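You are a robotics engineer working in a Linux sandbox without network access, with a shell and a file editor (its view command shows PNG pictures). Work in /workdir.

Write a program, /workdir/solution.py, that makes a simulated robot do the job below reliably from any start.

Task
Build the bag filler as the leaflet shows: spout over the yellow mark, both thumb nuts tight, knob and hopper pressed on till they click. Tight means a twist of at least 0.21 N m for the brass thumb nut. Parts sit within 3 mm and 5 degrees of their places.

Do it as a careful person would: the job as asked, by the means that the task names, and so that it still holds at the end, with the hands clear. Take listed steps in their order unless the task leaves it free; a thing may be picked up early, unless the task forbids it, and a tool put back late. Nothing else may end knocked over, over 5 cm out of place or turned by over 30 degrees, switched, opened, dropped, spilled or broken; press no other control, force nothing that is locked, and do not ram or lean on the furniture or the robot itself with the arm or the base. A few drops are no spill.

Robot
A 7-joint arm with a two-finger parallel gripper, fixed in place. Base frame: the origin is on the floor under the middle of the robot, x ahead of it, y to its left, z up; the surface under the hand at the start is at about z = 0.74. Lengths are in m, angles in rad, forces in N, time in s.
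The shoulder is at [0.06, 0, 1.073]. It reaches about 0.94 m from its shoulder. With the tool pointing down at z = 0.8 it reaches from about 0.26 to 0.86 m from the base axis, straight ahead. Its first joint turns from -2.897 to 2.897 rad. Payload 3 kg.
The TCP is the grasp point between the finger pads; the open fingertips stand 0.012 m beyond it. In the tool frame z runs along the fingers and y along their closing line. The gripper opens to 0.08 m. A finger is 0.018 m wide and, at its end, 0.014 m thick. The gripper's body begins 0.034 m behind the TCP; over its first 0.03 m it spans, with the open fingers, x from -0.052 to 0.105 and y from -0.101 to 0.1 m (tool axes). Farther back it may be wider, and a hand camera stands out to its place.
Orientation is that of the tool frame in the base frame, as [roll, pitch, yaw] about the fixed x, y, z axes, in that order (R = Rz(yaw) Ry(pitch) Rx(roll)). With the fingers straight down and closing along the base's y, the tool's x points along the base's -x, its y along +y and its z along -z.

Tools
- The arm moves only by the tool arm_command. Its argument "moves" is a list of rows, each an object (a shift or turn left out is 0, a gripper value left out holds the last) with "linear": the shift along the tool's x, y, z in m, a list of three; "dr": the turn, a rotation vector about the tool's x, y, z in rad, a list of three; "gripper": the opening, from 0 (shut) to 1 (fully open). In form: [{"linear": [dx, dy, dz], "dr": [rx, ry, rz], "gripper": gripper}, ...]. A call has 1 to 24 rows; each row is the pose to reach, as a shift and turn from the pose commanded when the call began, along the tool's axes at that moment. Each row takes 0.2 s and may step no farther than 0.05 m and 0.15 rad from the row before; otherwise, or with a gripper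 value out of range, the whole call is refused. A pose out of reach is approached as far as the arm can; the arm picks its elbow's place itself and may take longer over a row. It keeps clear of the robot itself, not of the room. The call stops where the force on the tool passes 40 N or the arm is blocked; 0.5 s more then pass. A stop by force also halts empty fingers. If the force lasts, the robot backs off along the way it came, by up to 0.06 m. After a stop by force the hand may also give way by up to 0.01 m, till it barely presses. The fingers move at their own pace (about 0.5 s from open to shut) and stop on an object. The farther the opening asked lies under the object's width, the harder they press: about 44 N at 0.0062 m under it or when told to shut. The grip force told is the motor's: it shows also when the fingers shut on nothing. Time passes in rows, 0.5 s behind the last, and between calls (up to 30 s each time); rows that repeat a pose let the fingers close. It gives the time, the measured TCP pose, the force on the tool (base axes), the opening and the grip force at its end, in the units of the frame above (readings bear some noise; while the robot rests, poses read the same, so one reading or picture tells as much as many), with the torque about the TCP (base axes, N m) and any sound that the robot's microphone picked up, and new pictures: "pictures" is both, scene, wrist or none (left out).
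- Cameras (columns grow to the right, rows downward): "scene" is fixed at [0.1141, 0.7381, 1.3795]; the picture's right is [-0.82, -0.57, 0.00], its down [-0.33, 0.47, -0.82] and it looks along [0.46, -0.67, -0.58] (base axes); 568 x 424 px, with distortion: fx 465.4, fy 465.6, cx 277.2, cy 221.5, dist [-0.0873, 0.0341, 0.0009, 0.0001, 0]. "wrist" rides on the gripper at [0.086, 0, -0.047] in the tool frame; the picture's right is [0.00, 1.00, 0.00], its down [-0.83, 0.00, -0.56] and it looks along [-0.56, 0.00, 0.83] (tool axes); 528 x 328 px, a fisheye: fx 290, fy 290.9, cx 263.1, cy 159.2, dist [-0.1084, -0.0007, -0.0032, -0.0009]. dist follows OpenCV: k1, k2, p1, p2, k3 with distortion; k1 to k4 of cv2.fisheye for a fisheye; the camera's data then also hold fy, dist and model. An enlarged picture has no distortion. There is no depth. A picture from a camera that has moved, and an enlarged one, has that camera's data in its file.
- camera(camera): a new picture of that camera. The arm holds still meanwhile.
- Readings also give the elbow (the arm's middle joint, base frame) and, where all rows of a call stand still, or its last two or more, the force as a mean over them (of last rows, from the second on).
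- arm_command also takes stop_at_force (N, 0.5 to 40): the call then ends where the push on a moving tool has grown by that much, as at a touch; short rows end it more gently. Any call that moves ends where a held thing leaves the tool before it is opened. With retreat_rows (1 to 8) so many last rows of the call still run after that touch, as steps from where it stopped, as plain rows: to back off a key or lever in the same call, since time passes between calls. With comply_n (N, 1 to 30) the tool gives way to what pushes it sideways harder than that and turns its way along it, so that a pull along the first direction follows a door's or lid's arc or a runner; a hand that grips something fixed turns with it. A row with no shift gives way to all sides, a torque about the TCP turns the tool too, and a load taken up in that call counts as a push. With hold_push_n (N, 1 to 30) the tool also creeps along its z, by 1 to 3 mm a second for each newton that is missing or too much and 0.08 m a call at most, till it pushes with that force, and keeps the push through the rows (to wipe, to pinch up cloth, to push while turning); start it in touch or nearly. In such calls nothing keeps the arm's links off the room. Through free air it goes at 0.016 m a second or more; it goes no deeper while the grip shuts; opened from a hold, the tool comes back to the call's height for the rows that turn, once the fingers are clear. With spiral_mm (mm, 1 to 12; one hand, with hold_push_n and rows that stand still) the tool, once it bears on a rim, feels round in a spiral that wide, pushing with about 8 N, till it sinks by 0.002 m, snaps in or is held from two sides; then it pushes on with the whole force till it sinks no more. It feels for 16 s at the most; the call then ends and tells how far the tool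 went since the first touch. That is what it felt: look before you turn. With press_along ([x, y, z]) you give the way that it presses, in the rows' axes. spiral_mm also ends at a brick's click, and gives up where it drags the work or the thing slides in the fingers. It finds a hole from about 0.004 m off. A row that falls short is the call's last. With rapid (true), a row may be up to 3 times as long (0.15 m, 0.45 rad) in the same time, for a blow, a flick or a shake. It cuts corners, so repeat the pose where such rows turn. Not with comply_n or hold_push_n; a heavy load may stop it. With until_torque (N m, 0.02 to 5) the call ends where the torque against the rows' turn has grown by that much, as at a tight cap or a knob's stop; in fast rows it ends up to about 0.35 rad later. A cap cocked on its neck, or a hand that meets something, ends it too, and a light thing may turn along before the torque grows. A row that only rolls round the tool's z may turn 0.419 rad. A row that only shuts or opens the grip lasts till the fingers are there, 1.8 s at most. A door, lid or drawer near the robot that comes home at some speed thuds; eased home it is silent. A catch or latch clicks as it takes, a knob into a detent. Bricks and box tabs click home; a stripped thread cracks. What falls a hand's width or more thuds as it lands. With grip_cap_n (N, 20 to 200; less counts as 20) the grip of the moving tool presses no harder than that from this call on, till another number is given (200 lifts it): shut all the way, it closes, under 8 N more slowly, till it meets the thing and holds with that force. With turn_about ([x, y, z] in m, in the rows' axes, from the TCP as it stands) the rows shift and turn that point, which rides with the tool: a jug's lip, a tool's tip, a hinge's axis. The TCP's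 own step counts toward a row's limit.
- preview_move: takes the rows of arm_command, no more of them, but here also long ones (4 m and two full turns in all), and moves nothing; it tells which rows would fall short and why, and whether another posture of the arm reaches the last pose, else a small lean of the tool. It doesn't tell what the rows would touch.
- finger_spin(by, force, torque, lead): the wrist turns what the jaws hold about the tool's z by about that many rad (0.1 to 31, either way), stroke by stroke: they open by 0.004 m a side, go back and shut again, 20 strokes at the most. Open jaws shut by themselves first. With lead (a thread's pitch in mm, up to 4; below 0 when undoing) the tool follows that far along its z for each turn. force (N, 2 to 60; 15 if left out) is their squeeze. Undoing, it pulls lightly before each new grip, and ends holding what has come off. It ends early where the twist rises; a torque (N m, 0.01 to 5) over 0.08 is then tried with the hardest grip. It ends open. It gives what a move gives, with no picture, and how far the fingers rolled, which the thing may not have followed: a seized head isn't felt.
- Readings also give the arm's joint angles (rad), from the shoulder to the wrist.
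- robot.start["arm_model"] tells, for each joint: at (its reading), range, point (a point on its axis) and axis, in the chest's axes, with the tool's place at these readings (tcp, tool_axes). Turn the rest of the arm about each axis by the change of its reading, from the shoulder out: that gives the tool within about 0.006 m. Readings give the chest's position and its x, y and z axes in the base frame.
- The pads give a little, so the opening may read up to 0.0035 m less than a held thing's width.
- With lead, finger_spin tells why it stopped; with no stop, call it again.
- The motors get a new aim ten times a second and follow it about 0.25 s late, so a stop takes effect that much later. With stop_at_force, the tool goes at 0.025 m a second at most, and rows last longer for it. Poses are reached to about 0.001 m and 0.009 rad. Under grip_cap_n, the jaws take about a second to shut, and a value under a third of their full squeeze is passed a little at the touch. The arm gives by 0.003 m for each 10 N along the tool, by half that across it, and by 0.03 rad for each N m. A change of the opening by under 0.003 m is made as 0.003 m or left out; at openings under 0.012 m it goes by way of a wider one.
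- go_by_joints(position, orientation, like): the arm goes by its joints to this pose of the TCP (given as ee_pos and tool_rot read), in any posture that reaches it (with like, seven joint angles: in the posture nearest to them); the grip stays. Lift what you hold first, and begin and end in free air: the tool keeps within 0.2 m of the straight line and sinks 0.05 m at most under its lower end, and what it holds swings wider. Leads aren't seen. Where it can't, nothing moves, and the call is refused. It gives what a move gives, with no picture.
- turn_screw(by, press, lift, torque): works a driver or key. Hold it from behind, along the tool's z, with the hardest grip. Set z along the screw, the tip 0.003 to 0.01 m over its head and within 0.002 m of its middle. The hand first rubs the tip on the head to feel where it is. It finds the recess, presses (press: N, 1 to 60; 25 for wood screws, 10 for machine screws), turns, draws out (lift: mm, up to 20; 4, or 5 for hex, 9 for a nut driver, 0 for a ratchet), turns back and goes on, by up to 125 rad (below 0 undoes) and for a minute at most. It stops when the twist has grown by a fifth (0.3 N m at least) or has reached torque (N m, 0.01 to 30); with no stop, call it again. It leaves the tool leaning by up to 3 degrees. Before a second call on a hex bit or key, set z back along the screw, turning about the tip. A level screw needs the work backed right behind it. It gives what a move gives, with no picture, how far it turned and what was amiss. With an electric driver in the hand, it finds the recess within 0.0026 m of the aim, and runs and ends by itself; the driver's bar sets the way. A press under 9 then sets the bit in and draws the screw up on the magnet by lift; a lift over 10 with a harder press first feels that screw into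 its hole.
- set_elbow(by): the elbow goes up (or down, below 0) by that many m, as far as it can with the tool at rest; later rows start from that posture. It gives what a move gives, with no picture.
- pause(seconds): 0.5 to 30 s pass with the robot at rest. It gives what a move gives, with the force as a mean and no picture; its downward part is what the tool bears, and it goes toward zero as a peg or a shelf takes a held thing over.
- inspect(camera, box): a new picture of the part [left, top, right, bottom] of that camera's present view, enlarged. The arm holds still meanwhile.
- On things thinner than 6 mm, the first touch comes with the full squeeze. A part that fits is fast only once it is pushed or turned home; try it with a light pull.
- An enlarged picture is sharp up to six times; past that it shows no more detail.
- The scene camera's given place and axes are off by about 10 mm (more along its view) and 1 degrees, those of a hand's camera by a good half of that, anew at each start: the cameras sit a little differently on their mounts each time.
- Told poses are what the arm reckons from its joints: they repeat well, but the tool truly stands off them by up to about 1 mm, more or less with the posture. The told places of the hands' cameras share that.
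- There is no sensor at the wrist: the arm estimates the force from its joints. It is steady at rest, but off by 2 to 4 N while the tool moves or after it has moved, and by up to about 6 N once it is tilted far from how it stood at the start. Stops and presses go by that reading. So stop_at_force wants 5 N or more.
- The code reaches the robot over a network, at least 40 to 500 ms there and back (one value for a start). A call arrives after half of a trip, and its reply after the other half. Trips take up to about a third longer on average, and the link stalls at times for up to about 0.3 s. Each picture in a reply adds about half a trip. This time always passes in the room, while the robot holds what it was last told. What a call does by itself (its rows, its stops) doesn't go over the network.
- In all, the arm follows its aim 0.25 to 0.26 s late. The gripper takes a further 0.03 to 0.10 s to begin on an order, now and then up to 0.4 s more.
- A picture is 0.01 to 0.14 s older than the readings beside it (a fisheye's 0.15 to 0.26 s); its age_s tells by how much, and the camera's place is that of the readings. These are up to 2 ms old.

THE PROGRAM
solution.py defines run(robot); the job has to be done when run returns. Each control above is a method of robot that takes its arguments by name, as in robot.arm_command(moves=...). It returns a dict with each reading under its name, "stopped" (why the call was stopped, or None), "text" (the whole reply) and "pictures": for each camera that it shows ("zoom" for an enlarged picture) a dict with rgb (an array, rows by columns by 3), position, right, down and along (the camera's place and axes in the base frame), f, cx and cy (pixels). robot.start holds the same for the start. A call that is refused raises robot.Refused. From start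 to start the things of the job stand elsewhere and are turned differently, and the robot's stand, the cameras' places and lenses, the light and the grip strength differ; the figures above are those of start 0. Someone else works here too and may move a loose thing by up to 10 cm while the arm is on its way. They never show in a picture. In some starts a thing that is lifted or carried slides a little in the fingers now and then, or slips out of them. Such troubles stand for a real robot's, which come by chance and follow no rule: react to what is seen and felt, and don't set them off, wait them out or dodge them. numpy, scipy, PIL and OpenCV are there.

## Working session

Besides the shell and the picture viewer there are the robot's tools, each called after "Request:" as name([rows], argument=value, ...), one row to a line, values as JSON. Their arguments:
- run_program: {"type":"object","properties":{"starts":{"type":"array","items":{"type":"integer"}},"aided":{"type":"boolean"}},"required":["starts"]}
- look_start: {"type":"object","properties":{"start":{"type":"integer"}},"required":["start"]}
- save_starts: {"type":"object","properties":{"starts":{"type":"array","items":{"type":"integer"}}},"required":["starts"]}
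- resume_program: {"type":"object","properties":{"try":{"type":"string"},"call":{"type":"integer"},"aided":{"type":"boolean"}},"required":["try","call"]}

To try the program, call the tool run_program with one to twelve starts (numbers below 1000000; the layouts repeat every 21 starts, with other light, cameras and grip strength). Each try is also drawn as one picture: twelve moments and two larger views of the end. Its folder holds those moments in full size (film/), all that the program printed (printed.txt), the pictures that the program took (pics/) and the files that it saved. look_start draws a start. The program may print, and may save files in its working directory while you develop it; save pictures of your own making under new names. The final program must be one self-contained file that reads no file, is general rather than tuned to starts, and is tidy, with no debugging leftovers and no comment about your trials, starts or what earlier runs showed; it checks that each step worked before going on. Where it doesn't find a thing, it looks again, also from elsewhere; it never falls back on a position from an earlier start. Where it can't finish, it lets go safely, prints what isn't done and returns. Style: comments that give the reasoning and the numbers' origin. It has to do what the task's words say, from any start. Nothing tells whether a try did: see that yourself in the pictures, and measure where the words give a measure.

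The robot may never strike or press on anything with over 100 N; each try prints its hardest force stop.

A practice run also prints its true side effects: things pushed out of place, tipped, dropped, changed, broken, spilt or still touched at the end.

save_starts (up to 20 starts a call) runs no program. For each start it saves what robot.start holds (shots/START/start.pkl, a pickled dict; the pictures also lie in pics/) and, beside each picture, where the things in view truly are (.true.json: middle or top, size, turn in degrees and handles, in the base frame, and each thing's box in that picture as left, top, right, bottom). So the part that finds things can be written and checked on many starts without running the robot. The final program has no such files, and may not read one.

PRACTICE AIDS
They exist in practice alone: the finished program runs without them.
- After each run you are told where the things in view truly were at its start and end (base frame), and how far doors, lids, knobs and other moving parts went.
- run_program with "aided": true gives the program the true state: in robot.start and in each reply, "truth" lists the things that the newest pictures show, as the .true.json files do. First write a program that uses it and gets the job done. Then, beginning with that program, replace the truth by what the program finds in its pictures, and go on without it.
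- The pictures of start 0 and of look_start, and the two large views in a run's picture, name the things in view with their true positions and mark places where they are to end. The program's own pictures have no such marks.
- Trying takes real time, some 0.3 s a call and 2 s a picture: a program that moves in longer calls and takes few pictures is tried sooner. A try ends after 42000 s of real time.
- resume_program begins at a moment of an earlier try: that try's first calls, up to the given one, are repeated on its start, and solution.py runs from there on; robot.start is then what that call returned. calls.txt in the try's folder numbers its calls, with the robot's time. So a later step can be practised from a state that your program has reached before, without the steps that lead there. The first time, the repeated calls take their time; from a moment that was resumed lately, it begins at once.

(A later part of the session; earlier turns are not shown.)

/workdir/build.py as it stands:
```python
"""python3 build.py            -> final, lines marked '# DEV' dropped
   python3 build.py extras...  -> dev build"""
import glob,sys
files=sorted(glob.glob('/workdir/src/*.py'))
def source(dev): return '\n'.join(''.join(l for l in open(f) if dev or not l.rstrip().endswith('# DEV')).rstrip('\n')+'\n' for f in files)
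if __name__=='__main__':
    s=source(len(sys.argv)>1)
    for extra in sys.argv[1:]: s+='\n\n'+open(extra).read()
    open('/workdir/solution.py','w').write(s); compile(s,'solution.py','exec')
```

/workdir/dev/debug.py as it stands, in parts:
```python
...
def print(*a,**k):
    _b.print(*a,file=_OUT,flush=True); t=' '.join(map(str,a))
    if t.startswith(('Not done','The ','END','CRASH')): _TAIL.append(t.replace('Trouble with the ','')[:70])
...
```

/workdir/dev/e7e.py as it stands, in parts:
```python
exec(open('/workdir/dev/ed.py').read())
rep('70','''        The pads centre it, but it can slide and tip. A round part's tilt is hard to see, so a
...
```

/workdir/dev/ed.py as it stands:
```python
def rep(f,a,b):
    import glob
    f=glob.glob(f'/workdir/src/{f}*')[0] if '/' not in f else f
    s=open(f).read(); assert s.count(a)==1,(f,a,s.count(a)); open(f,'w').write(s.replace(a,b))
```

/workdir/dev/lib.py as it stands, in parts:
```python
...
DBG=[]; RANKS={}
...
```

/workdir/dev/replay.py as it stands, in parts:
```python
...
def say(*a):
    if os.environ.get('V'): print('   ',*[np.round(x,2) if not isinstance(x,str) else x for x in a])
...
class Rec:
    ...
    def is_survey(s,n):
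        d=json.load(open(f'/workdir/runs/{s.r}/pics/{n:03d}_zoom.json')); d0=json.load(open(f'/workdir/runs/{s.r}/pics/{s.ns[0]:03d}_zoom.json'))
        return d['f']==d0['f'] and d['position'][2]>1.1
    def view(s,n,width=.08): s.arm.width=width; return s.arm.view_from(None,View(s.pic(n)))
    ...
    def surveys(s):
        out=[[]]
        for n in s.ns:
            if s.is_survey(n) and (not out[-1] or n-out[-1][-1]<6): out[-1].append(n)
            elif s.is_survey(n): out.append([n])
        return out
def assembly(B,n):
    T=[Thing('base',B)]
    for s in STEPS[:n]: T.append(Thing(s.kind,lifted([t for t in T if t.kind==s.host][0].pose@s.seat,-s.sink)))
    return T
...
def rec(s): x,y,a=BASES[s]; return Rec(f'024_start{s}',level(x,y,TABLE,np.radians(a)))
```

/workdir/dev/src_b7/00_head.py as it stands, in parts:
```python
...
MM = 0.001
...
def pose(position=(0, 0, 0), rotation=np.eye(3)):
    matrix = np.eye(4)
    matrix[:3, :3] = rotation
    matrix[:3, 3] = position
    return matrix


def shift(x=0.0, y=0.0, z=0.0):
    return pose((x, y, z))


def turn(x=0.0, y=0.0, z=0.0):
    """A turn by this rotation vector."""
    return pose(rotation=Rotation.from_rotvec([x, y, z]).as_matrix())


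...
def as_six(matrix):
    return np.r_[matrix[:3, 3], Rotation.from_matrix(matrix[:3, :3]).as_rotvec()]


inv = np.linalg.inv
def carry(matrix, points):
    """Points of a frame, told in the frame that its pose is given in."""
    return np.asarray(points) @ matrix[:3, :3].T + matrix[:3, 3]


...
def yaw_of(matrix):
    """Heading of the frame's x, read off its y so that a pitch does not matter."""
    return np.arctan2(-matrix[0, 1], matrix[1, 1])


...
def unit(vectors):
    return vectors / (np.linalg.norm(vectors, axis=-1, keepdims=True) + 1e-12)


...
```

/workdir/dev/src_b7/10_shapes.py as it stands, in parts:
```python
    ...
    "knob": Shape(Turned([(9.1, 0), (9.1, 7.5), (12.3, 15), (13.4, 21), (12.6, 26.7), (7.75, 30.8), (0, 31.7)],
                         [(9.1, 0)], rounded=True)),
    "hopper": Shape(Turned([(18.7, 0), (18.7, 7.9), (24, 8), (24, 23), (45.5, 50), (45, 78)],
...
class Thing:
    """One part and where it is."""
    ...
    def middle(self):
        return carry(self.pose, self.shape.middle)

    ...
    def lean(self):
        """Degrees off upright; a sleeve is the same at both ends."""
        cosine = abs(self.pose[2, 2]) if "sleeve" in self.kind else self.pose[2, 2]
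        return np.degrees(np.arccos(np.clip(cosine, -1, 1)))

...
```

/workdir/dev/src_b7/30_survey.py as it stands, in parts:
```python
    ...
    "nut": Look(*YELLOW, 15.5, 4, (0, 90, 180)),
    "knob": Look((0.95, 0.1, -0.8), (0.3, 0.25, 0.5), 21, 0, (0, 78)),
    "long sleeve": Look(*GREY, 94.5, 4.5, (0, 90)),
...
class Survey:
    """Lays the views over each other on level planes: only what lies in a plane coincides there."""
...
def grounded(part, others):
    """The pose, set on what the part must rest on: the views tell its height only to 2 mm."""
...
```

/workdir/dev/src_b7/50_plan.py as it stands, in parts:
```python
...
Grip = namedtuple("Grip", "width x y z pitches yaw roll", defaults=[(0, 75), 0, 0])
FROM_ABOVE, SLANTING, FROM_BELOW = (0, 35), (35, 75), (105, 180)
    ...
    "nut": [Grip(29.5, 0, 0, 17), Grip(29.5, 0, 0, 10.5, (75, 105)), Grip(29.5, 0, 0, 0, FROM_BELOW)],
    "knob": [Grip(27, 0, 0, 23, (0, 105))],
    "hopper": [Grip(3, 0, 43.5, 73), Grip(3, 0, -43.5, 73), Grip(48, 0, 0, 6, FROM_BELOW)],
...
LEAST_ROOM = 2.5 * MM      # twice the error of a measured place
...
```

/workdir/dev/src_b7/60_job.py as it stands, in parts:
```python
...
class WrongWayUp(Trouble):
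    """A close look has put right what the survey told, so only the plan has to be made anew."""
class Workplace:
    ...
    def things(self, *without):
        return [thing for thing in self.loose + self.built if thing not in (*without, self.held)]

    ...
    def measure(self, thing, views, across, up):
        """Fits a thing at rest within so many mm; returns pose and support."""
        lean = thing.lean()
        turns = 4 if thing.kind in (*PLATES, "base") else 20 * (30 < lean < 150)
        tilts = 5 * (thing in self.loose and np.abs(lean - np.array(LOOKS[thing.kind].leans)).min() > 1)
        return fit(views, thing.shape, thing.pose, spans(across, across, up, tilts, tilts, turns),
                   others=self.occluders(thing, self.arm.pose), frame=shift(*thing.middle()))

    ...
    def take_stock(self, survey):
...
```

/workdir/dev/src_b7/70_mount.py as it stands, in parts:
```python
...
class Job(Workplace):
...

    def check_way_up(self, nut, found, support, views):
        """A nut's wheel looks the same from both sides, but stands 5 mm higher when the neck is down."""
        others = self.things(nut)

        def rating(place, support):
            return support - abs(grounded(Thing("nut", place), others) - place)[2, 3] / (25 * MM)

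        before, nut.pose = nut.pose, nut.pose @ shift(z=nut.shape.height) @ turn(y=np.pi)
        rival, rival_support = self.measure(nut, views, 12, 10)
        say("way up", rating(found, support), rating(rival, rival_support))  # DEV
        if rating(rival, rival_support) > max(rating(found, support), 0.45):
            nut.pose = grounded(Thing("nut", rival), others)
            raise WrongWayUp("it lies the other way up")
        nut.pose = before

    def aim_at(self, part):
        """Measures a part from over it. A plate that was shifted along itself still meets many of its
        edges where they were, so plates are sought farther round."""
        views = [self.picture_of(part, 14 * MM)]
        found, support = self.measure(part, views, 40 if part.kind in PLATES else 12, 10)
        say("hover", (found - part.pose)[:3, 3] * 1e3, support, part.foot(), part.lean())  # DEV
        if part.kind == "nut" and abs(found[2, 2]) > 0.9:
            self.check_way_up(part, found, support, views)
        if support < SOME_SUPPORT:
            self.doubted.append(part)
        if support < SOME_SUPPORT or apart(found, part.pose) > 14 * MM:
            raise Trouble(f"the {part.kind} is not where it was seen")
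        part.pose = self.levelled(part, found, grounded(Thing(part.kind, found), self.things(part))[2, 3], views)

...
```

```bash
cd /workdir; sed -n 271,530p src/70_mount.py
```

```text
            found = host.pose @ nudge(as_six(change) / 2)
        if host is self.built[0]:
            self.move_base(found)
        host.pose = found

    def lower(self, seated, step, drop):
        """Lowers the held part from over its entry; True if it gets to where it is to be let go."""
        arm = self.arm
        end = drop or -2 * MM
        inside = max(step.entry - 4 * MM, drop + 1.5 * MM)

        def height():
            return arm.pose[2, 3] - seated[2, 3]

        if not arm.probe(lifted(seated, step.entry + 4 * MM), 5 * MM):
            return False
        arm.settle(lifted(seated, step.entry + 4 * MM))
        if not arm.probe(lifted(seated, max(step.entry - 7 * MM, end)), 1.5 * MM) and height() > inside:
            self.feel_for_part()
            arm.spiral()
            say("spiral", (arm.pose - seated)[:3, 3] * 1e3)  # DEV
        # From here on the host leads: going on from where it has pushed the hand eases the side load.
        for _ in range(3):
            if not drop + 1.5 * MM < height() <= inside:
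                break
            arm.move(lifted(arm.pose, end - height()), (4 if drop else 2.5) * MM, still=1, stop_at_force=GUARD)
        self.feel_for_part()
        say("down", (arm.pose - seated)[:3, 3] * 1e3, arm.reply["force"])  # DEV
        return height() <= min(inside, drop + 10 * MM)

    def set_on(self, step, host, seat, plan):
        for attempt in range(3):
            if attempt:
                self.find_host(host, plan.place)
            for _ in range(4):
                self.travel(lifted(host.pose @ seat, step.entry + 20 * MM) @ self.grasp)
                if not self.follow_slide():
                    break
            if self.lower(host.pose @ seat @ self.grasp, step, plan.drop):
                return self.let_go(host.pose @ step.seat)
            above = (lifted(host.pose @ seat, step.entry + 20 * MM) @ self.grasp)[2, 3]
            self.arm.move(lifted(self.arm.aim, above - self.arm.aim[2, 3]), 10 * MM)
        raise Trouble(f"the {step.kind} does not go on")

    def sits(self, part, entry):
        """Looks whether the part is at its seat; a slanting sight shows its height.

        If it isn't, but has caught above it or beside it, it is given that pose.
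        """
        seat = part.pose
        found, views = self.look_at(part, hand_pose((0, 0, 0), yaw_of(self.arm.aim), -0.3), 8, SEATED)
        if found is None:
            rise = min(entry, 40 * MM) / 2
            found, support = fit(views, part.shape, lifted(seat, rise), spans(12, 12, rise / MM + 4, 10, 10, 4),
                                 others=self.occluders(part, self.arm.pose))
            say("caught", as_six(inv(part.pose) @ found) * 1e3, support)  # DEV
            if support < SOME_SUPPORT:
                self.lost = part
                raise Trouble(f"the {part.kind} is not on its seat")
        say("check", as_six(inv(part.pose) @ found) * 1e3)  # DEV
        if np.linalg.norm((found - seat)[:3, 3]) < SEATED and found[2, 2] > np.cos(0.07):
            return True
        part.pose = found
        return False

    def mounted(self, kind):
        return next(thing for thing in self.built if thing.kind == kind)

    def place(self, step):
        host = self.mounted(step.host)
        for _ in range(3):
            part, plan = self.prepare(step, host.pose @ step.seat)
            seat = inv(host.pose) @ plan.place @ inv(plan.pick.grasp)   # turned as suits the hand
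            self.find_host(host, plan.place)
            self.pick(part, plan.pick)
            self.arm.clicked = False
            try:
                self.set_on(step, host, seat, plan)
            except Trouble:
                # What slips out right over its seat may well have dropped into it.
                if self.held or apart(self.lost.pose, host.pose @ step.seat) > 20 * MM:
                    raise
                part.pose = host.pose @ step.seat
            if self.sits(part, step.entry):
                self.loose.remove(part)
                self.built.append(part)
                self.unfastened = step.sink > 0
                return
        raise Trouble(f"the {step.kind} keeps catching")

    # ----- Fastening -----

    def screw_down(self, nut, sink):
        """Runs the nut down in long strokes of the wrist, then tightens it.

        The least grip slips round a seated nut before the twist can do harm, so it serves for the
        quick strokes. The tightening is slow, at the full grip, and has to be felt twice running.
        """
        arm = self.arm
        middle = carry(nut.pose, [0, 0, 20 * MM - sink])   # the pads span the wheel all the way down
        half_stroke, opening = LAST_JOINT[1] - 0.4, GRIPS["nut"][0].width * MM + 2 * PLAY
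        start = hand_pose(middle, azimuth(middle) - LAST_JOINT[0])
        arm.fingers(opening)
        self.travel(lifted(start, 25 * MM))
        arm.settle(lifted(start, 25 * MM))
        if not arm.probe(start, 5 * MM):
            raise Trouble("the fingers did not get round the nut")

        def turn_back(to):
            arm.roll(to - yaw_of(inv(start) @ arm.aim), 0.41, opening)

        def holds_against(twist):
            turn_back(0)
            arm.fingers(0, grip_cap_n=200)
            return not arm.roll(0.9, 0.04, until_torque=twist) and "torque" in arm.reply["stopped"]

        needed = sink / THREAD_PITCH * np.pi / half_stroke
        tight = False
        for stroke in range(1, int(2 * needed)):
            turn_back(-half_stroke)
            free = arm.roll(2 * half_stroke, 0.41, 0, grip_cap_n=20, until_torque=0.3)
            say("stroke", stroke, (arm.pose - start)[:3, 3] * 1e3, arm.width * 1e3, arm.reply["force"], arm.reply["ft_torque"][2])  # DEV
            if arm.width < 25 * MM:
                break
            if stroke > needed - (0 if free else 2):
                # A weak grip may slip before the reading has grown by the whole margin.
                twist = TIGHT if stroke < needed + 4 else 0.3
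                tight = holds_against(twist) and holds_against(twist)
                if tight:
                    break
        arm.fingers(opening)
        arm.move(lifted(arm.aim, 30 * MM), 15 * MM)
        if not tight:
            raise Trouble("the nut does not get tight")

    def hand_over(self, part, height, yaws, opening):
        """The easiest hand pose at this height on the part's axis."""
        tools = [hand_pose(carry(part.pose, [0, 0, height]), yaw) for yaw in yaws]
        obstacles = self.obstacles(part.pose, part)
        if not any(map(reachable, tools)):
            raise Trouble(f"the {part.kind} is out of reach")
        return min(filter(reachable, tools), key=lambda tool: strain(tool, opening, obstacles)[0])

    def press_home(self, part):
        """Presses with the fingertips, shut on the knob and spread on the hopper's rim, till it clicks."""
        arm = self.arm
        opening = 73 * MM if part.kind == "hopper" else 0.0
        tool = self.hand_over(part, part.shape.height + 12 * MM, yaw_of(arm.aim) + np.arange(8) * np.pi / 4, opening)
        arm.fingers(opening, grip_cap_n=20)
        self.travel(lifted(tool, 15 * MM))
        arm.settle(lifted(tool, 15 * MM))
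        arm.probe(tool, 3 * MM)
        # The arm gives like a spring of 2 to 3 N per mm, so each stage adds some 10 N, up to 45 N.
        for depth in np.arange(6, 23, 4) * MM:
            if arm.clicked or not arm.move(lifted(tool, -depth), 1.5 * MM, still=1):
                break
            say("press", (arm.pose - tool)[:3, 3] * 1e3, arm.reply["force"])  # DEV
        arm.move(lifted(tool, 20 * MM), 8 * MM)
        if not arm.clicked:
            raise Trouble(f"the {part.kind} did not click")

    def centre_slide(self, knob):
        """The slide runs freely, so the knob may have drawn it along its rails as it went on.

        Knob and top plate are fitted in one view across the rails, which cancels the camera's
        errors. Jaws that shut along the rails, at the knob's proper place, draw the slide back.
        """
        arm, plate, grip = self.arm, self.mounted("top plate"), GRIPS["knob"][0]
        opening = grip.width * MM + 4 * PLAY
        tool = self.hand_over(knob, grip.z * MM, yaw_of(plate.pose) + np.radians([90, -90]), opening)
        for attempt, tolerance in enumerate((MM, MM, 1.5 * MM, SEATED)):
            self.travel(self.viewpoint(plate, tool))
            views = [self.picture_of(plate, 40 * MM)]
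            (plate_seen, knob_seen), supports = zip(*(self.measure(thing, views, 10, 0) for thing in (plate, knob)))
            if min(supports) < SOME_SUPPORT:
                raise Trouble("the knob is not where it was")
            change = shift(*(knob_seen - knob.pose)[:3, 3])
            for thing in (knob, self.mounted("slide")):
                thing.pose = change @ thing.pose
            off = (inv(plate_seen) @ knob_seen)[0, 3] - PIN[0]
            say("centre", off * 1e3, supports, change[:3, 3] * 1e3)  # DEV
            if abs(off) < tolerance:
                return
            # After a first pull the knob stands where the jaws were, so what is left is their error.
            tool = shift(*-off * plate.pose[:3, 0]) @ (tool if attempt else change @ tool)
            arm.fingers(opening)
            self.travel(lifted(tool, 30 * MM))
            arm.settle(lifted(tool, 30 * MM))
            if arm.probe(tool, 5 * MM):
                arm.fingers(0, grip_cap_n=20)
                say("drawn", arm.width * 1e3, arm.reply["force"], (arm.pose - tool)[:3, 3] * 1e3)  # DEV
                arm.fingers(opening)
            arm.move(lifted(tool, 30 * MM), 15 * MM)
        raise Trouble("the slide does not stay in the middle")

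    def fasten(self, step):
        part = self.built[-1]
        part.pose = self.mounted(step.host).pose @ step.seat
        if part.kind == "nut":
            self.screw_down(part, step.sink)
        elif not self.arm.clicked:
            self.press_home(part)
        part.pose = lifted(part.pose, -step.sink)
        if part.kind == "nut" and not self.sits(part, step.sink):
            raise Trouble("the nut has stuck before its seat")
        if part.kind == "knob":
            self.centre_slide(part)
        self.unfastened = False

    # ----- The whole -----

    def free_hand(self):
        """Lays what is held on the table, the way up that it was found, and lifts the hand clear."""
        if self.held:
            pick = Pick(0, self.arm.aim, self.grasp, self.held_width, 0)
            self.arm.move(lifted(self.arm.aim, 20 * MM), 10 * MM)
            for place in self.free_places(self.held, self.resting):
                plan = best_place(self.held.kind, pick, place @ self.resting, self.obstacles(place), 0.02)
                if plan:
                    self.travel(lifted(plan.place, 40 * MM))
                    self.arm.probe(lifted(plan.place, plan.drop or -MM), 3 * MM)
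                    self.let_go(place @ self.resting)
                    break
            else:
                raise Trouble(f"there is no place to put the {self.held.kind} down")
        self.travel(drawn_in(lifted(self.arm.aim, max(0, SURVEY_HEIGHT - self.arm.aim[2, 3]))))

    def steps_left(self):
        return STEPS[max(len(self.built) - 1 - self.unfastened, 0):]

    def build(self):
        """After any trouble the whole workplace is looked over anew."""
        troubles, unsure = 0, True
        while self.steps_left() and troubles < ATTEMPTS:
            step = self.steps_left()[0]
            try:
                if unsure:
                    self.free_hand()
                    self.look_round()
                    unsure = False
                if not self.unfastened:
                    self.place(step)
                if self.unfastened:
                    self.fasten(step)
                troubles, self.least_room, self.touched = 0, LEAST_ROOM, self.touched[:0]
            except (Trouble, self.arm.robot.Refused) as trouble:
                print(f"Trouble with the {step.kind}: {trouble}.")
                troubles, unsure = troubles + 1, not isinstance(trouble, WrongWayUp)


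def run(robot):
    job = Job(robot)
    job.build()
    try:
        job.free_hand()
    except (Trouble, robot.Refused) as trouble:
        print(f"The hand could not be put out of the way: {trouble}.")
    left = [step.kind for step in job.steps_left()]
    print(f"Not done: {', '.join(left)}." if left else "The bag filler is built.")
```

```bash
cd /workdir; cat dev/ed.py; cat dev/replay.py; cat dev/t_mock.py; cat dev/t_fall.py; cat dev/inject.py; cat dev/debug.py
```

```text
def rep(f,a,b):
    import glob
    f=glob.glob(f'/workdir/src/{f}*')[0] if '/' not in f else f
    s=open(f).read(); assert s.count(a)==1,(f,a,s.count(a)); open(f,'w').write(s.replace(a,b))
"""State of a clean run, rebuilt from its saved pictures."""
exec(open("/workdir/dev/lib.py").read())
import os
def say(*a):
    if os.environ.get('V'): print('   ',*[np.round(x,2) if not isinstance(x,str) else x for x in a])
def numbers(r): return sorted(int(os.path.basename(f).split('_')[0]) for f in glob.glob(f'/workdir/runs/{r}/pics/*_zoom.png'))
def calls_of(r):
    ins=[int(l.split()[0]) for l in open(f'/workdir/runs/{r}/calls.txt') if l.split()[-1]=='inspect']
    return dict(zip(numbers(r),ins))
class Rec:
    def __init__(s,r,base):
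        s.r=r; st=pickle.load(open(f'/workdir/shots/{int(r.split("start")[1])}/start.pkl','rb')); s.start=st; s.arm=_A(st,np.eye(4)); s.ns=numbers(r)
        cal=[n for n in s.ns[:22] if not s.is_survey(n)][:9]
        s.arm.mount_error,s.base=calibrate([s.view(n) for n in cal],base)
    def pic(s,n): return loadpic(f'/workdir/runs/{s.r}/pics/{n:03d}_zoom.png')
    def is_survey(s,n):
        d=json.load(open(f'/workdir/runs/{s.r}/pics/{n:03d}_zoom.json')); d0=json.load(open(f'/workdir/runs/{s.r}/pics/{s.ns[0]:03d}_zoom.json'))
        return d['f']==d0['f'] and d['position'][2]>1.1
    def view(s,n,width=.08): s.arm.width=width; return s.arm.view_from(None,View(s.pic(n)))
    def tool(s,n): return View(s.pic(n)).told@inv(s.arm.told_mount)
    def surveys(s):
        out=[[]]
        for n in s.ns:
            if s.is_survey(n) and (not out[-1] or n-out[-1][-1]<6): out[-1].append(n)
            elif s.is_survey(n): out.append([n])
        return out
def assembly(B,n):
    T=[Thing('base',B)]
    for s in STEPS[:n]: T.append(Thing(s.kind,lifted([t for t in T if t.kind==s.host][0].pose@s.seat,-s.sink)))
    return T
BASES={129:(.511,-.156,145),130:(.575,.155,-90),135:(.638,.148,-87.5),145:(.555,.11,-103)}
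def rec(s): x,y,a=BASES[s]; return Rec(f'024_start{s}',level(x,y,TABLE,np.radians(a)))
exec(open("/workdir/dev/lib.py").read())
import os,resource
VERB=os.environ.get('V')
def say(*a):
    if a[0]=='plan': OUT.append(f"{JOB.steps_left()[0].kind[:3]}{a[2][0]+.01:.0f}/{a[2][1]+.01:.0f}"+(f"d{a[3]:.0f}" if a[3] else '')+(f"(c{a[1]:.1f} {np.round(a[5])} a{a[6]:.0f})" if a[1]>2.9 or a[6] else ''))
    if a[0]=='aside': OUT.append(f"ASIDE-{a[1][:3]}{np.round(a[3])}")
CUR=[None,0]; OUT=[]
class R:
    Refused=ZeroDivisionError
    def __init__(s,st): s.start=st; s.T=pose(st['ee_pos'],Rotation.from_euler('xyz',st['tool_rot']).as_matrix()); s.w=.08; s.n=0; s.t=0; s.worst=(1,None); s.far=0; s.low=[]; s.lr=(1,'')
    def arm_command(s,moves,**k):
        assert 1<=len(moves)<=24,len(moves); T0=s.T; s.n+=1; s.t+=.2*len(moves)+.8
        for m in moves:
            T=T0@nudge(np.r_[m.get('linear',[0,0,0]),m.get('dr',[0,0,0])]); d=as_six(inv(s.T)@T)
            assert np.linalg.norm(d[:3])<=.05 and (np.linalg.norm(d[3:])<=.15 or (np.linalg.norm(d[3:5])<1e-6 and abs(d[5])<.419)),d
            s.T=T; p=posture(T); s.far=max(s.far,p.stretch); assert abs(p.joint7-LAST_JOINT[0])<LAST_JOINT[1]-.1,p.joint7
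            if 'gripper' in m: s.w=max(m['gripper']*.08,CUR[1]-MM if m['gripper']==0 else 0)
            g=body_gap(T,JOB.obstacles(T))
            if JOB.held and len(moves)>6 and not k and np.linalg.norm(d[:2] if abs(T[2,2])>.99 else (T[:3,:3]@d[:3])[:2])>.005: s.low.append(carry(T@inv(JOB.grasp),JOB.held.shape.cloud)[:,2].min()-TABLE); s.lr=min(s.lr,(round(JOB.room(T),3),CUR[0]))
            if g<s.worst[0]: s.worst=(round(g,4),CUR[0])
        stop='torque' if k.get('until_torque',0)>=.4 else None
        return dict({'joint angles':[0]*7},ee_pos=s.T[:3,3],tool_rot=Rotation.from_matrix(s.T[:3,:3]).as_euler('xyz'),width=s.w,stopped=stop,text='heard: snap' if s.w<.027 and len(moves)==4 or s.w>.07 else '',force=[0,0,0],ft_torque=[0,0,0],gripper_force=44,clock=s.t)
OFF=[]
def fit(views,shape,guess,*a,**k):
    if shape is SHAPES['knob'] and abs(a[0][0]-.01)<1e-9 and a[0][2]==0:
        pl_=JOB.mounted('top plate').pose; off=OFF.pop(0) if OFF else 0; OUT.append(f"view{np.round(inv(pl_)[:3,:3]@(JOB.arm.pose@JOB.arm.mount)[:3,2],1)}")
        return pl_@shift(PIN[0]+off,PIN[1],-.009),.9
    return guess,.9
_real_pic=Arm.picture
for s in map(int,sys.argv[1:]):
    w=pickle.load(open(f'/workdir/dev/w{s}.pkl','rb')); T=[Thing(*t) for t in w['things']]; cl,bare=w['clutter'],w['bare']
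    def look(self): self.surveys+=1; self.built=self.built or [t for t in T if t.kind=='base']; self.loose=[t for t in T if t not in self.built]; self.clutter,self.bare=cl,bare
    Workplace.look_round=look; Arm.picture=lambda s,b:None
    if 'pk' not in globals(): pk=Job.pick; pl=Job.place
    def pick(self,part,plan): CUR[:]=part.kind,plan.width; pk(self,part,plan)
    def place(self,step): CUR[0]=step.kind; pl(self,step)
    Job.pick=pick; Job.place=place; OUT.clear(); OFF[:]=[.004,-.002]; t0=time.time()
    r=R(pickle.load(open(f'/workdir/shots/{s%21}/start.pkl','rb'))); JOB=Job(r); JOB.build()
    print(s,' '.join(OUT),'| left',len(JOB.steps_left()),'calls',r.n,'sim',round(r.t),'gap',r.worst[0],r.worst[1],'carry',len(r.low),np.histogram(r.low,[0,.06,.1,.15,1])[0],r.lr,'far',round(r.far,3),'cpu',round(time.time()-t0),'MB',resource.getrusage(0).ru_maxrss//1024,flush=True)
src=open('/workdir/dev/t_mock.py').read().split("for s in map")[0]; exec(src)
def say(*a):
    if a[0]=='plan': OUT.append(f"PLAN{a[2][0]+.01:.0f}/{a[2][1]+.01:.0f}")
    if a[0]=='rough': OUT.append(f'ROUGH p{a[1]:.0f} w{a[2]:.0f}')
    if a[0]=='aside': OUT.append(f"A-{a[1][:3]}({a[4]:.0f}>{a[5]}+{a[6]} p{a[3][0]:.0f}/{a[3][2]:.0f})")
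Arm.picture=lambda s,b:None
pk=Job.pick
def pick(self,part,plan): CUR[:]=part.kind,plan.width; pk(self,part,plan)
Job.pick=pick
rng=np.random.default_rng(int(sys.argv[1]))
cases=[(i,l) for i,st in enumerate(STEPS) if i not in(1,5,9) and (len(sys.argv)<4 or st.kind in sys.argv[3:]) for l in LOOKS[st.kind].leans[1:]]
for rep in range(int(sys.argv[2])):
  for i,lean in cases:
    s=rng.choice([22,23,24,25,26,27,28,31,33,35,37,39]); w=pickle.load(open(f'/workdir/dev/w{s}.pkl','rb')); T=[Thing(*t) for t in w['things']]
    r=R(pickle.load(open(f'/workdir/shots/{s%21}/start.pkl','rb'))); JOB=j=Job(r); j.clutter,j.bare=w['clutter'],w['bare']; j.surveys=1
    j.built=T[:1]; j.loose=T[1:]
    for st in STEPS[:i]:
        p=[t for t in j.loose if t.kind==st.kind][0]; j.loose.remove(p); p.pose=j.mounted(st.host).pose@st.seat; j.built.append(p)
    st=STEPS[i]; ps=[t for t in j.loose if t.kind==st.kind]; p=ps[0]
    for q in ps[1:]: j.loose.remove(q)
    a,b=p.middle()[:2],j.built[0].pose[:2,3]
    while True:
        xy=a+(b-a)*rng.uniform(0.3,1)+rng.normal(0,.03,2); P=level(*xy,0,rng.uniform(0,6.3))@rest(st.kind,lean,TABLE)
        if cKDTree(j.obstacles(P,p)).query(Thing(p.kind,P).points())[0].min()>.008: break
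    p.pose=P; OUT.clear(); t0=time.time()
    for att in range(3):
        try:
            if att: j.free_hand()
            j.place(st); res='ok'; break
        except Trouble as e: res=str(e); OUT.append('T:'+res[-12:])
    print(s,st.kind,lean,f"r{np.linalg.norm(xy-[.06,0]):.2f} b{np.linalg.norm(xy-b):.2f}",' '.join(OUT),res,'gap',r.worst[0],'cpu',round(time.time()-t0),flush=True)
# drop test: the fingers open at a random moment of a carry
_rng=np.random.default_rng(int(_t.time()*1e3)%2**31); _JOB=[None]; _DROP=[None]; _SEEN=set()
_pk0=Job.pick
def _pick(self,part,pick):
    _JOB[0]=self; _DROP[0]=None; _pk0(self,part,pick); key=len(self.built)
    if key not in _SEEN and _rng.random()<0.36: _DROP[0]=_rng.random()
    _SEEN.add(key)
Job.pick=_pick
_fo=Arm.follow
def _follow(self,poses,still=0,**o):
    j=_JOB[0]
    if j and j.held and _DROP[0] is not None and len(poses)>4 and not o:
        k=max(1,int(_DROP[0]*len(poses))); _DROP[0]=None
        if not _fo(self,poses[:k]): return False
        w=j.held_width; T=self.pose@inv(j.grasp)
        print('INJ',j.held.kind,'at',_f(T[:3,3]*1e3),'from base',_f(apart(T,j.built[0].pose)*1e3),flush=True)
        self.fingers(w+6*MM); self.reply=dict(self.reply,text=self.reply['text']+' left the tool')
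        return False
    return _fo(self,poses,still,**o)
Arm.follow=_follow
import pickle as _pk, time as _t
import builtins as _b
_OUT=open('log.txt','w'); _TAIL=[]
def print(*a,**k):
    _b.print(*a,file=_OUT,flush=True); t=' '.join(map(str,a))
    if t.startswith(('Not done','The ','END','CRASH')): _TAIL.append(t.replace('Trouble with the ','')[:70])
_LOG=[]; DBG=[]; RANKS={}; _T0=_t.time(); _N=[0]; _SURV=[]
def _f(x):
    if isinstance(x,(str,bool,np.bool_)): return str(x)
    if np.ndim(x): return '['+' '.join(f'{v:.1f}' for v in np.ravel(x))+']'
    return f'{x:.3g}'
def say(*a): print('  ',*map(_f,a),f'#{len(_LOG)-1}',flush=True)
def extra(r):
    keys=('clock','ee_pos','tool_rot','force:','mean force','ft_torque','width','gripper_force','joint angles','elbow','joints allow','chest','truth')
    return ' | '.join(l for l in r['text'].split('\n') if l and not l.startswith(keys))[:420].replace("the force on the tool changed by as much as was asked; the commanded pose now lies on the row's line, as far along as the tool got",'FORCE')
class _Spy:
    def __init__(s,r): s.r=r; s.start=r.start; s.Refused=r.Refused
    def __getattr__(s,name):
        def call(**k):
            _N[0]+=1; r=getattr(s.r,name)(**k)
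            if name not in('inspect','camera'):
                e=extra(r)
                if r.get('stopped') or name!='arm_command' or any(w in e for w in('reach','sound','click','thud','spiral','hear')): print('     >',_N[0],name,e,flush=True)
            return r
        return call
def _pack(v): return dict(png=cv2.imencode('.jpg',v.rgb.astype(np.uint8),[1,97])[1],usable=cv2.imencode('.png',v.usable)[1],focal=v.focal,centre=v.centre,told=v.told,pose=v.pose)
_fit=fit; _QUIET=[0]
def fit(views,shape,guess,spread,sigma=None,others=(),frame=None):
    r=_fit(views,shape,guess,spread,sigma,others,frame)
    kind=[k for k,v in SHAPES.items() if v is shape][0]
    if not _QUIET[0]:
        _LOG.append(dict(kind=kind,guess=guess,spread=spread,sigma=sigma,frame=frame,others=[(o.kind,o.pose) for o in others],found=r[0],support=r[1],views=[_pack(v) for v in views]))
    return r
_surf=Survey.surfaces
def _s(self): _SURV.append([_pack(v) for v in self.views]); return _surf(self)
Survey.surfaces=_s
_look=Workplace.look_round
def _l(self):
    _QUIET[0]=1
    try: _look(self)
    finally: _QUIET[0]=0
    print('SURVEY',_stamp(self),_f(as_six(self.arm.mount_error)*1e3),' '.join(t.kind[:3]+_f(np.round(t.middle()*1e3)).replace('.0','')+(f'L{t.lean():.0f}' if t.lean()>1 else '')+f'r{RANKS.get(t,0):.1f}' for t in self.things()),flush=True)
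Workplace.look_round=_l
def _stamp(j): return f"call {_N[0]} sim {j.arm.reply['clock']:.0f} cpu {_t.process_time():.0f} real {_t.time()-_T0:.0f}"
_STATES={}
_mount=Job.place
def _m(self,step):
    print(step.kind.upper(),_stamp(self),flush=True); a=self.arm
    _STATES[_N[0]]=dict(loose=[(t.kind,t.pose) for t in self.loose],built=[(t.kind,t.pose) for t in self.built],boards=[(t.kind,t.pose) for t in self.boards],clutter=self.clutter,bare=self.bare,aim=a.aim,mount_error=a.mount_error,told_mount=a.told_mount,surveys=self.surveys,lens=dict(rgb=np.zeros(a.lens.rgb.shape,np.uint8),f=a.lens.focal[0],fy=a.lens.focal[1],cx=a.lens.centre[0],cy=a.lens.centre[1],model='fisheye',dist=a.lens.dist,position=[0,0,0],right=[1,0,0],down=[0,1,0],along=[0,0,1]))
    return _mount(self,step)
Job.place=_m
_run=run; RESUME=None
def run(robot):
    spy=_Spy(robot)
    if RESUME:
        st=_pk.load(open(f'/workdir/runs/{RESUME[0]}/states.pkl','rb'))[RESUME[1]]; _N[0]=RESUME[1]
        spy.start=dict(robot.start,pictures={'wrist':st['lens']}); init=Workplace.__init__
        def _i(self,r):
            init(self,r); self.loose=[Thing(*t) for t in st['loose']]; self.built=[Thing(*t) for t in st['built']]
            self.boards=[Thing(*t) for t in st.get('boards',[])]; self.clutter,self.bare,self.surveys=st['clutter'],st['bare'],st['surveys']; a=self.arm; a.aim,a.mount_error,a.told_mount=st['aim'],st['mount_error'],st['told_mount']
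        Workplace.__init__=_i
    try: _run(spy)
    except Exception:
        import traceback; print(traceback.format_exc()); _TAIL.append('CRASH')
    finally:
        print('END real',round(_t.time()-_T0))
        _b.print(' | '.join(_TAIL)[-420:])
        for n,o in(('fits',_LOG),('states',_STATES),('surveys',_SURV)): _pk.dump(o,open(n+'.pkl','wb'))
```

```bash
cd /workdir; cat dev/lib.py; cat dev/contact.py; ls runs | tail -30; ls runs/024_start129 | head; cat runs/024_start129/printed.txt; cat runs/024_start130/printed.txt; cat runs/024_start135/printed.txt; df -h /workdir | tail -1
```

```text
import sys,pickle,json,glob,time
sys.path.insert(0,'/workdir')
import build
DBG=[]; RANKS={}
for _f in build.files: exec(compile(open(_f).read(),_f,'exec'))
from PIL import Image
np.set_printoptions(linewidth=200,suppress=True,precision=4)
STARTS=[0,3,4,5,8,10,12,13,14,15,17,18]
NAMES={'brass thumb nut':'nut','filler base':'base','green hopper lid':'lid','green portion slide':'slide','grey top plate':'top plate','hopper':'hopper','long sleeve':'long sleeve','short sleeve':'short sleeve','red slide knob':'knob','steel spout':'spout','white slide bed':'bed'}
def thing_pose(t):
    k=NAMES[t['name']]; T=level(*t['centre'][:2],t['foot_top_z'][0],np.radians(t['yaw']))
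    if k=='slide': T=T@shift(0,0.017,0)
    return T
def truth(s):
    th={}
    for c in('scene','wrist'):
        for t in json.load(open(f'/workdir/shots/{s}/pics/000_{c}.true.json'))['things']: th[(t['name'],tuple(t['centre']))]=t
    return [(NAMES[t['name']],thing_pose(t),t['tilt']) for t in th.values() if t['name'] in NAMES]
def data(s): return pickle.load(open(f'/workdir/runs/007_start{s}/log.pkl','rb'))
def loadpic(f):
    d=json.load(open(f.replace('.png','.json'))); d['rgb']=np.array(Image.open(f).convert('RGB')); return d
def draw(view,shape,place,others=(),im=None,col=(0,255,255)):
    if im is None: im=(255*(view.rgb/255)**.7).astype(np.uint8).copy(); im[view.usable==0]=im[view.usable==0]//2+[60,0,0]
    p,n=outline(view,shape,place,others)
    if len(p):
        for u in view.project(carry(place,p)): cv2.circle(im,(int(u[0]*16),int(u[1]*16)),12,col,-1,cv2.LINE_AA,4)
    return im
def sheet(ims,out='/workdir/pics/m.png',cols=3,scale=1):
    h=max(i.shape[0] for i in ims);w=max(i.shape[1] for i in ims);M=np.zeros((h*((len(ims)+cols-1)//cols),w*cols,3),np.uint8)
    for k,i in enumerate(ims): M[k//cols*h:k//cols*h+i.shape[0],k%cols*w:k%cols*w+i.shape[1]]=i if i.ndim==3 else i[...,None]
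    if scale!=1: M=cv2.resize(M,None,fx=scale,fy=scale,interpolation=cv2.INTER_AREA)
    Image.fromarray(M).save(out)
def true_things(s):
    out=[]
    for k,P,t in truth(s):
        if t>45: P=lifted(P,.01)@turn(y=np.pi/2)@shift(z=-.0135)
        out.append(Thing(k,P))
    return out
def topmap(things,cloud=None,sc=600):
    im=np.full((int(.95*sc),int(.95*sc),3),255,np.uint8); b=[t for t in things if t.kind=='base'][0]; a=azimuth(b.pose[:3,3])-.15
    F=turn(z=-a)@shift(-.06); px=lambda p:(np.c_[.45-carry(F,p)[:,1],.98-carry(F,p)[:,0]]*sc).astype(int)
    for r in(.5,.6,.7,.8,.9): cv2.circle(im,(int(.45*sc),int(.98*sc)),int(r*sc),(220,220,220))
    if cloud is not None:
        cloud=cloud[np.argsort(cloud[:,2])]
        for u,c in zip(px(cloud),cv2.applyColorMap(np.clip((cloud[:,2:]-.74)*1000,0,255).astype(np.uint8),cv2.COLORMAP_TURBO)[:,0,::-1]): cv2.circle(im,tuple(u),1,c.tolist(),-1)
    for t in things:
        for u in px(t.points()): cv2.circle(im,tuple(u),0,(90,90,90))
        cv2.putText(im,t.kind[:3],tuple(px(t.middle()[None])[0]+[6,-6]),0,.4,(255,0,0))
    return im
def load_fits(run):
    L=pickle.load(open(f'/workdir/runs/{run}/fits.pkl','rb'))
    for e in L:
        vs=[]
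        for d in e['views']:
            v=View(dict(rgb=cv2.imdecode(d['png'],1),f=d['focal'][0],fy=d['focal'][1],cx=d['centre'][0],cy=d['centre'][1],position=d['told'][:3,3],right=d['told'][:3,0],down=d['told'][:3,1],along=d['told'][:3,2]))
            v.pose=d['pose']; v.usable=cv2.imdecode(d['usable'],0); vs.append(v)
        e['views']=vs; e['others']=[Thing(*o) for o in e['others']]
    return L
def show_fits(run,idx=None,cols=6,size=330,guess=False):
    L=load_fits(run); ims=[]
    for i in (range(len(L)) if idx is None else idx):
        e=L[i]; v=e['views'][-1]; im=draw(v,SHAPES[e['kind']],e['found'],e['others'])
        if guess: draw(v,SHAPES[e['kind']],e['guess'],e['others'],im,(255,0,0))
        k=size/max(im.shape); im=cv2.resize(im,None,fx=k,fy=k,interpolation=cv2.INTER_AREA); cv2.putText(im,f"{i} {e['support']:.2f}",(3,14),0,.5,(255,255,0),1); ims.append(im)
    sheet(ims,cols=cols)
class _A(Arm):
    def __init__(s,st,m):
        s.clicked=False; s.note(st); s.lens=View(st['pictures']['wrist']); s.told_mount=inv(s.pose)@s.lens.told; s.mount_error=m
def survey_views(s):
    m,b=pickle.load(open('/workdir/dev/cal.pkl','rb'))[s]; a=_A(pickle.load(open(f'/workdir/shots/{s}/start.pkl','rb')),m); vs=[]
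    for l in data(s)['log']:
        if l['tag']=='cal': continue
        v=View(l['zoom']); v.pose=v.told@m; vs.append(a.view_from(None,v))
    return vs,b
def load_survey(run,i=0):
    vs=[]
    for d in pickle.load(open(f'/workdir/runs/{run}/surveys.pkl','rb'))[i]:
        v=View(dict(rgb=cv2.imdecode(d['png'],1),f=d['focal'][0],fy=d['focal'][1],cx=d['centre'][0],cy=d['centre'][1],position=d['told'][:3,3],right=d['told'][:3,0],down=d['told'][:3,1],along=d['told'][:3,2]))
        v.pose=d['pose']; v.usable=cv2.imdecode(d['usable'],0); vs.append(v)
    return vs
def bright(im): return (255*(im/255)**.7).astype(np.uint8)
def pick_fits(runs,pred):
    return [(r,i,e) for r in runs for i,e in enumerate(load_fits(r)) if pred(r,i,e)]
def show(entries,cols=6,size=280,refit=None,raw=False):
    ims=[]
    for r,i,e in entries:
        v=e['views'][-1]; found,sup=refit(e) if refit else (e['found'],e['support'])
        v=v.cropped(carry(found,SHAPES[e['kind']].grown(.012))); k=size/max(v.size)
        import copy as _c
        w=_c.copy(v); w.rgb=cv2.resize(v.rgb,None,fx=k,fy=k,interpolation=cv2.INTER_AREA if k<1 else cv2.INTER_CUBIC); w.usable=cv2.resize(v.usable,w.rgb.shape[1::-1]); w.size=np.array(w.rgb.shape[1::-1]); w.focal=v.focal*k; w.centre=(v.centre+.5)*k-.5
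        im=bright(w.rgb) if raw else draw(w,SHAPES[e['kind']],found,e['others'])
        cv2.putText(im,f"{r[-2:]} #{i} {sup:.2f}",(3,14),0,.5,(255,255,0),1); ims.append(im)
    sheet(ims,cols=cols)
B14=[f'014_start{s}' for s in (22,23,24,25,26,27,28,31,33,35,37,39)]
"""contact.py run first last [cols] [size] [maxf]: sheet of the zoom pictures in a range of calls"""
import sys,glob,os,cv2,numpy as np,json
from PIL import Image
r,a,b=sys.argv[1],int(sys.argv[2]),int(sys.argv[3]); cols=int(sys.argv[4]) if len(sys.argv)>4 else 6; size=int(sys.argv[5]) if len(sys.argv)>5 else 260
T={int(l.split()[0]):float(l.split()[1]) for l in open(f'/workdir/runs/{r}/calls.txt') if l.strip()}
ims=[]
for f in sorted(glob.glob(f'/workdir/runs/{r}/pics/*_zoom.png'),key=lambda f:int(os.path.basename(f).split('_')[0])):
    n=int(os.path.basename(f).split('_')[0])
    if not a<=n<=b: continue
    d=json.load(open(f[:-3]+'json'))
    if os.environ.get('NOSURVEY') and d['position'][2]>1.1 and abs(d['f']-364)<60 : continue
    im=np.array(Image.open(f).convert('RGB')); im=(255*(im/255)**.75).astype(np.uint8); k=size/max(im.shape); im=cv2.resize(im,None,fx=k,fy=k,interpolation=cv2.INTER_AREA)
    cv2.putText(im,f"{n} {T.get(n-1,0):.0f}s",(3,14),0,.5,(255,255,0),1); ims.append(im)
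M=np.zeros((size*((len(ims)+cols-1)//cols),size*cols,3),np.uint8)
for k,i in enumerate(ims): M[k//cols*size:k//cols*size+i.shape[0],k%cols*size:k%cols*size+i.shape[1]]=i[:size,:size]
Image.fromarray(M).save(os.environ.get('OUT','/workdir/pics/m.png')); print(len(ims))
022_start79
022_start80
022_start81
023_start100
023_start101
023_start102
023_start83
023_start87
023_start90
023_start92
023_start95
023_start96
023_start97
023_start98
023_start99
024_start126
024_start127
024_start128
024_start129
024_start130
024_start131
024_start133
024_start135
024_start136
024_start138
024_start145
024_start146
025_start130
026_start130
027_start135
calls.txt
film
film.png
pics
printed.txt
solution.py
Trouble with the short sleeve: the fingers did not get round the short sleeve.
Trouble with the nut: the nut slipped out of the fingers.
Trouble with the nut: it lies the other way up.
Trouble with the nut: it lies the other way up.
Trouble with the nut: it lies the other way up.
Trouble with the nut: it lies the other way up.
Trouble with the nut: it lies the other way up.
Trouble with the nut: the nut is not where it was seen.
Trouble with the knob: the knob slipped out of the fingers.
Trouble with the knob: the knob is not on its seat.
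Trouble with the knob: there is no way to grip the knob.
Trouble with the knob: there is no way to grip the knob.
Trouble with the knob: there is no way to grip the knob.
Trouble with the knob: there is no way to grip the knob.
Trouble with the knob: there is no way to grip the knob.
Trouble with the knob: no knob is to be seen.
Not done: knob, hopper, lid.
Trouble with the short sleeve: the short sleeve slipped out of the fingers.
Trouble with the top plate: the top plate is not on its seat.
Trouble with the top plate: the top plate is not on its seat.
Trouble with the top plate: no top plate is to be seen.
Trouble with the top plate: the top plate slipped out of the fingers.
Trouble with the nut: the nut has stuck before its seat.
Trouble with the knob: the slide is not where it was.
Trouble with the knob: the slide is not where it was.
Trouble with the knob: the slide is not where it was.
Trouble with the knob: the slide is not where it was.
Trouble with the knob: the slide is not where it was.
Trouble with the knob: the slide is not where it was.
Trouble with the knob: the slide is not where it was.
Trouble with the knob: the slide is not where it was.
Not done: knob, hopper, lid.
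Trouble with the spout: the spout is not where it was seen.
Trouble with the spout: the fingers did not get round the spout.
Trouble with the slide: the slide does not go on.
Trouble with the slide: the slide does not go on.
Trouble with the slide: the slide does not go on.
Trouble with the slide: the slide does not go on.
Trouble with the slide: the slide does not go on.
Trouble with the slide: the slide does not go on.
Trouble with the slide: the slide does not go on.
Trouble with the slide: the slide does not go on.
The hand could not be put out of the way: the slide slipped out of the fingers.
Not done: slide, top plate, nut, nut, knob, hopper, lid.
/dev/vda        252G  9.8G   72G  12% /
```

```bash
cd /workdir; cat > /tmp/e1.py <<'EOF'
exec(open('/workdir/dev/ed.py').read())
# 1 knob on its crown
rep('10','''                         [(9.1, 0)], rounded=True)),''','''                         [(9.1, 0), (4.4, 0)], rounded=True)),''')
rep('30','21, 0, (0, 78)),','21, 0, (0, 78, 180)),')
rep('50','''    "knob": [Grip(27, 0, 0, 23, (0, 105))],''','''    "knob": [Grip(27, 0, 0, 23, (0, 105)), Grip(27, 0, 0, 17, FROM_BELOW)],''')
rep('70','''    def check_way_up(self, nut, found, support, views):
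        """A nut's wheel looks the same from both sides, but stands 5 mm higher when the neck is down."""
        others = self.things(nut)

        def rating(place, support):
            return support - abs(grounded(Thing("nut", place), others) - place)[2, 3] / (25 * MM)

        before, nut.pose = nut.pose, nut.pose @ shift(z=nut.shape.height) @ turn(y=np.pi)
        rival, rival_support = self.measure(nut, views, 12, 10)
        say("way up", rating(found, support), rating(rival, rival_support))  # DEV
        if rating(rival, rival_support) > max(rating(found, support), 0.45):
            nut.pose = grounded(Thing("nut", rival), others)
            raise WrongWayUp("it lies the other way up")
        nut.pose = before
''','''    def check_way_up(self, part, found, support, views):
        """A nut or a knob looks much the same from both ends, but its widest part stands higher when
        the neck is down. That shows only where the sight slants, by 20 degrees or more."""
        others = self.things(part)
        if unit(views[0].pose[:3, 3] - part.middle())[2] > np.cos(np.radians(20)):
            return

        def rating(place, support):
            return support - abs(grounded(Thing(part.kind, place), others) - place)[2, 3] / (25 * MM)

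        before, part.pose = part.pose, part.pose @ shift(z=part.shape.height) @ turn(y=np.pi)
        rival, rival_support = self.measure(part, views, 12, 10)
        say("way up", rating(found, support), rating(rival, rival_support))  # DEV
        if rating(rival, rival_support) > max(rating(found, support), 0.45):
            part.pose = grounded(Thing(part.kind, rival), others)
            raise WrongWayUp("it lies the other way up")
        part.pose = before
''')
rep('70','''if part.kind == "nut" and abs(found[2, 2]) > 0.9:''','''if part.kind in ("nut", "knob") and abs(found[2, 2]) > 0.9:''')
EOF
python3 /tmp/e1.py
cat > /tmp/t1.py <<'EOF'
exec(open('/workdir/dev/replay.py').read())
r=rec(129); print(as_six(r.arm.mount_error)*1e3, r.base[:3,3], np.degrees(yaw_of(r.base)))
for s in r.surveys(): print(s[0],s[-1],len(s))
print([n for n in r.ns if 700<n<800 and not r.is_survey(n)])
EOF
OMP_NUM_THREADS=1 python3 /tmp/t1.py
```

```text
[ 0.8207 -2.7127 -1.2833 -5.5458 -1.0752 -1.8897] [ 0.5106 -0.1565  0.74  ] 145.2216247504728
5 23 9
52 64 6
211 246 17
442 488 22
567 610 20
690 735 22
767 910 64
916 960 22
966 1008 20
1014 1058 22
[738, 741, 745, 748, 760, 762]
```

```bash
cd /workdir; cat > /tmp/t1.py <<'EOF'
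exec(open('/workdir/dev/replay.py').read())
os.environ['V']='1'
r=rec(129); B=r.base
S=r.surveys()
print(S[5]); print(S[6])
for ns in (S[5],S[6][:22]):
    j=Job.__new__(Job); j.arm=r.arm; j.loose=[]; j.built=assembly(B,10); j.doubted=[]; j.boards=[]; j.touched=np.zeros((0,3)); j.lost=None; j.held=None; j.least_room=LEAST_ROOM
    t0=time.time(); DBG.clear(); j.take_stock(Survey([r.view(n) for n in ns]))
    for t in j.loose: print(t.kind,t.middle()*1e3,carry(inv(B),t.middle())*1e3,round(t.lean()),RANKS.get(t))
    for k,g,l,p,sc,su in DBG:
        if k=='knob' and su>.5: print('   ',g,l,np.round(p.middle()*1e3),round(sc,2),round(su,2))
    print(time.time()-t0)
    pickle.dump(dict(loose=[(t.kind,t.pose) for t in j.loose],built=[(t.kind,t.pose) for t in j.built],clutter=j.clutter,bare=j.bare),open(f'/tmp/s129_{ns[0]}.pkl','wb'))
EOF
OMP_NUM_THREADS=1 python3 /tmp/t1.py
```

```text
[690, 692, 694, 696, 698, 700, 702, 704, 706, 708, 711, 713, 715, 717, 719, 721, 723, 726, 728, 730, 732, 735]
[767, 769, 771, 773, 775, 777, 779, 781, 783, 785, 788, 790, 792, 794, 796, 798, 800, 803, 806, 808, 810, 812, 817, 819, 821, 823, 825, 827, 829, 831, 833, 836, 838, 841, 843, 845, 847, 850, 852, 854, 856, 858, 863, 867, 869, 871, 873, 875, 878, 880, 882, 884, 887, 889, 891, 893, 895, 897, 899, 902, 904, 906, 908, 910]
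hopper [ 446.3374 -534.322   779.    ] [-162.7254  347.0394   39.    ] 0 1.7773222615641933
lid [ 188.4375 -485.3635  756.    ] [ 77.0306 453.9337  16.    ] 0 1.665035581784101
knob [ 459.3353 -344.2192  755.85  ] [-64.966  183.4817  15.85  ] 180 1.4915820315199078
    0.74 0 [ 459. -344.  756.] 0.43 0.84
    0.74 0 [ 132. -637.  756.] 0.31 0.52
    0.74 0 [  59. -229.  772.] 0.19 0.51
    0.74 78 [ 463. -346.  752.] 0.51 0.61
    0.74 78 [ 461. -347.  752.] 0.51 0.51
    0.74 78 [ 136. -629.  760.] 0.29 0.52
    0.74 78 [ 647. -454.  752.] 0.25 0.65
    0.74 78 [ 644. -455.  752.] 0.25 0.55
    0.74 78 [247. -41. 760.] 0.23 0.53
    0.74 78 [439. -68. 752.] 0.23 0.53
    0.74 78 [ 631. -442.  752.] 0.22 0.56
    0.74 78 [ 552. -186.  760.] 0.22 0.51
    0.74 78 [ 557. -183.  760.] 0.22 0.57
    0.74 78 [ 299. -722.  752.] 0.21 0.53
    0.74 180 [ 459. -344.  756.] 0.56 0.93
23.781306982040405
hopper [ 445.9831 -533.9492  779.    ] [-162.2217  346.9352   39.    ] 0 1.7374053360710682
lid [ 188.5049 -484.7852  756.    ] [ 77.3051 453.4202  16.    ] 0 1.7367021904574882
knob [ 577.7087 -147.2273  763.85  ] [-49.8288 -45.8412  23.85  ] 0 1.386702766785255
    0.74 0 [ 578. -147.  764.] 0.54 0.85
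    0.74 0 [ 132. -636.  764.] 0.31 0.56
14.930182218551636
```

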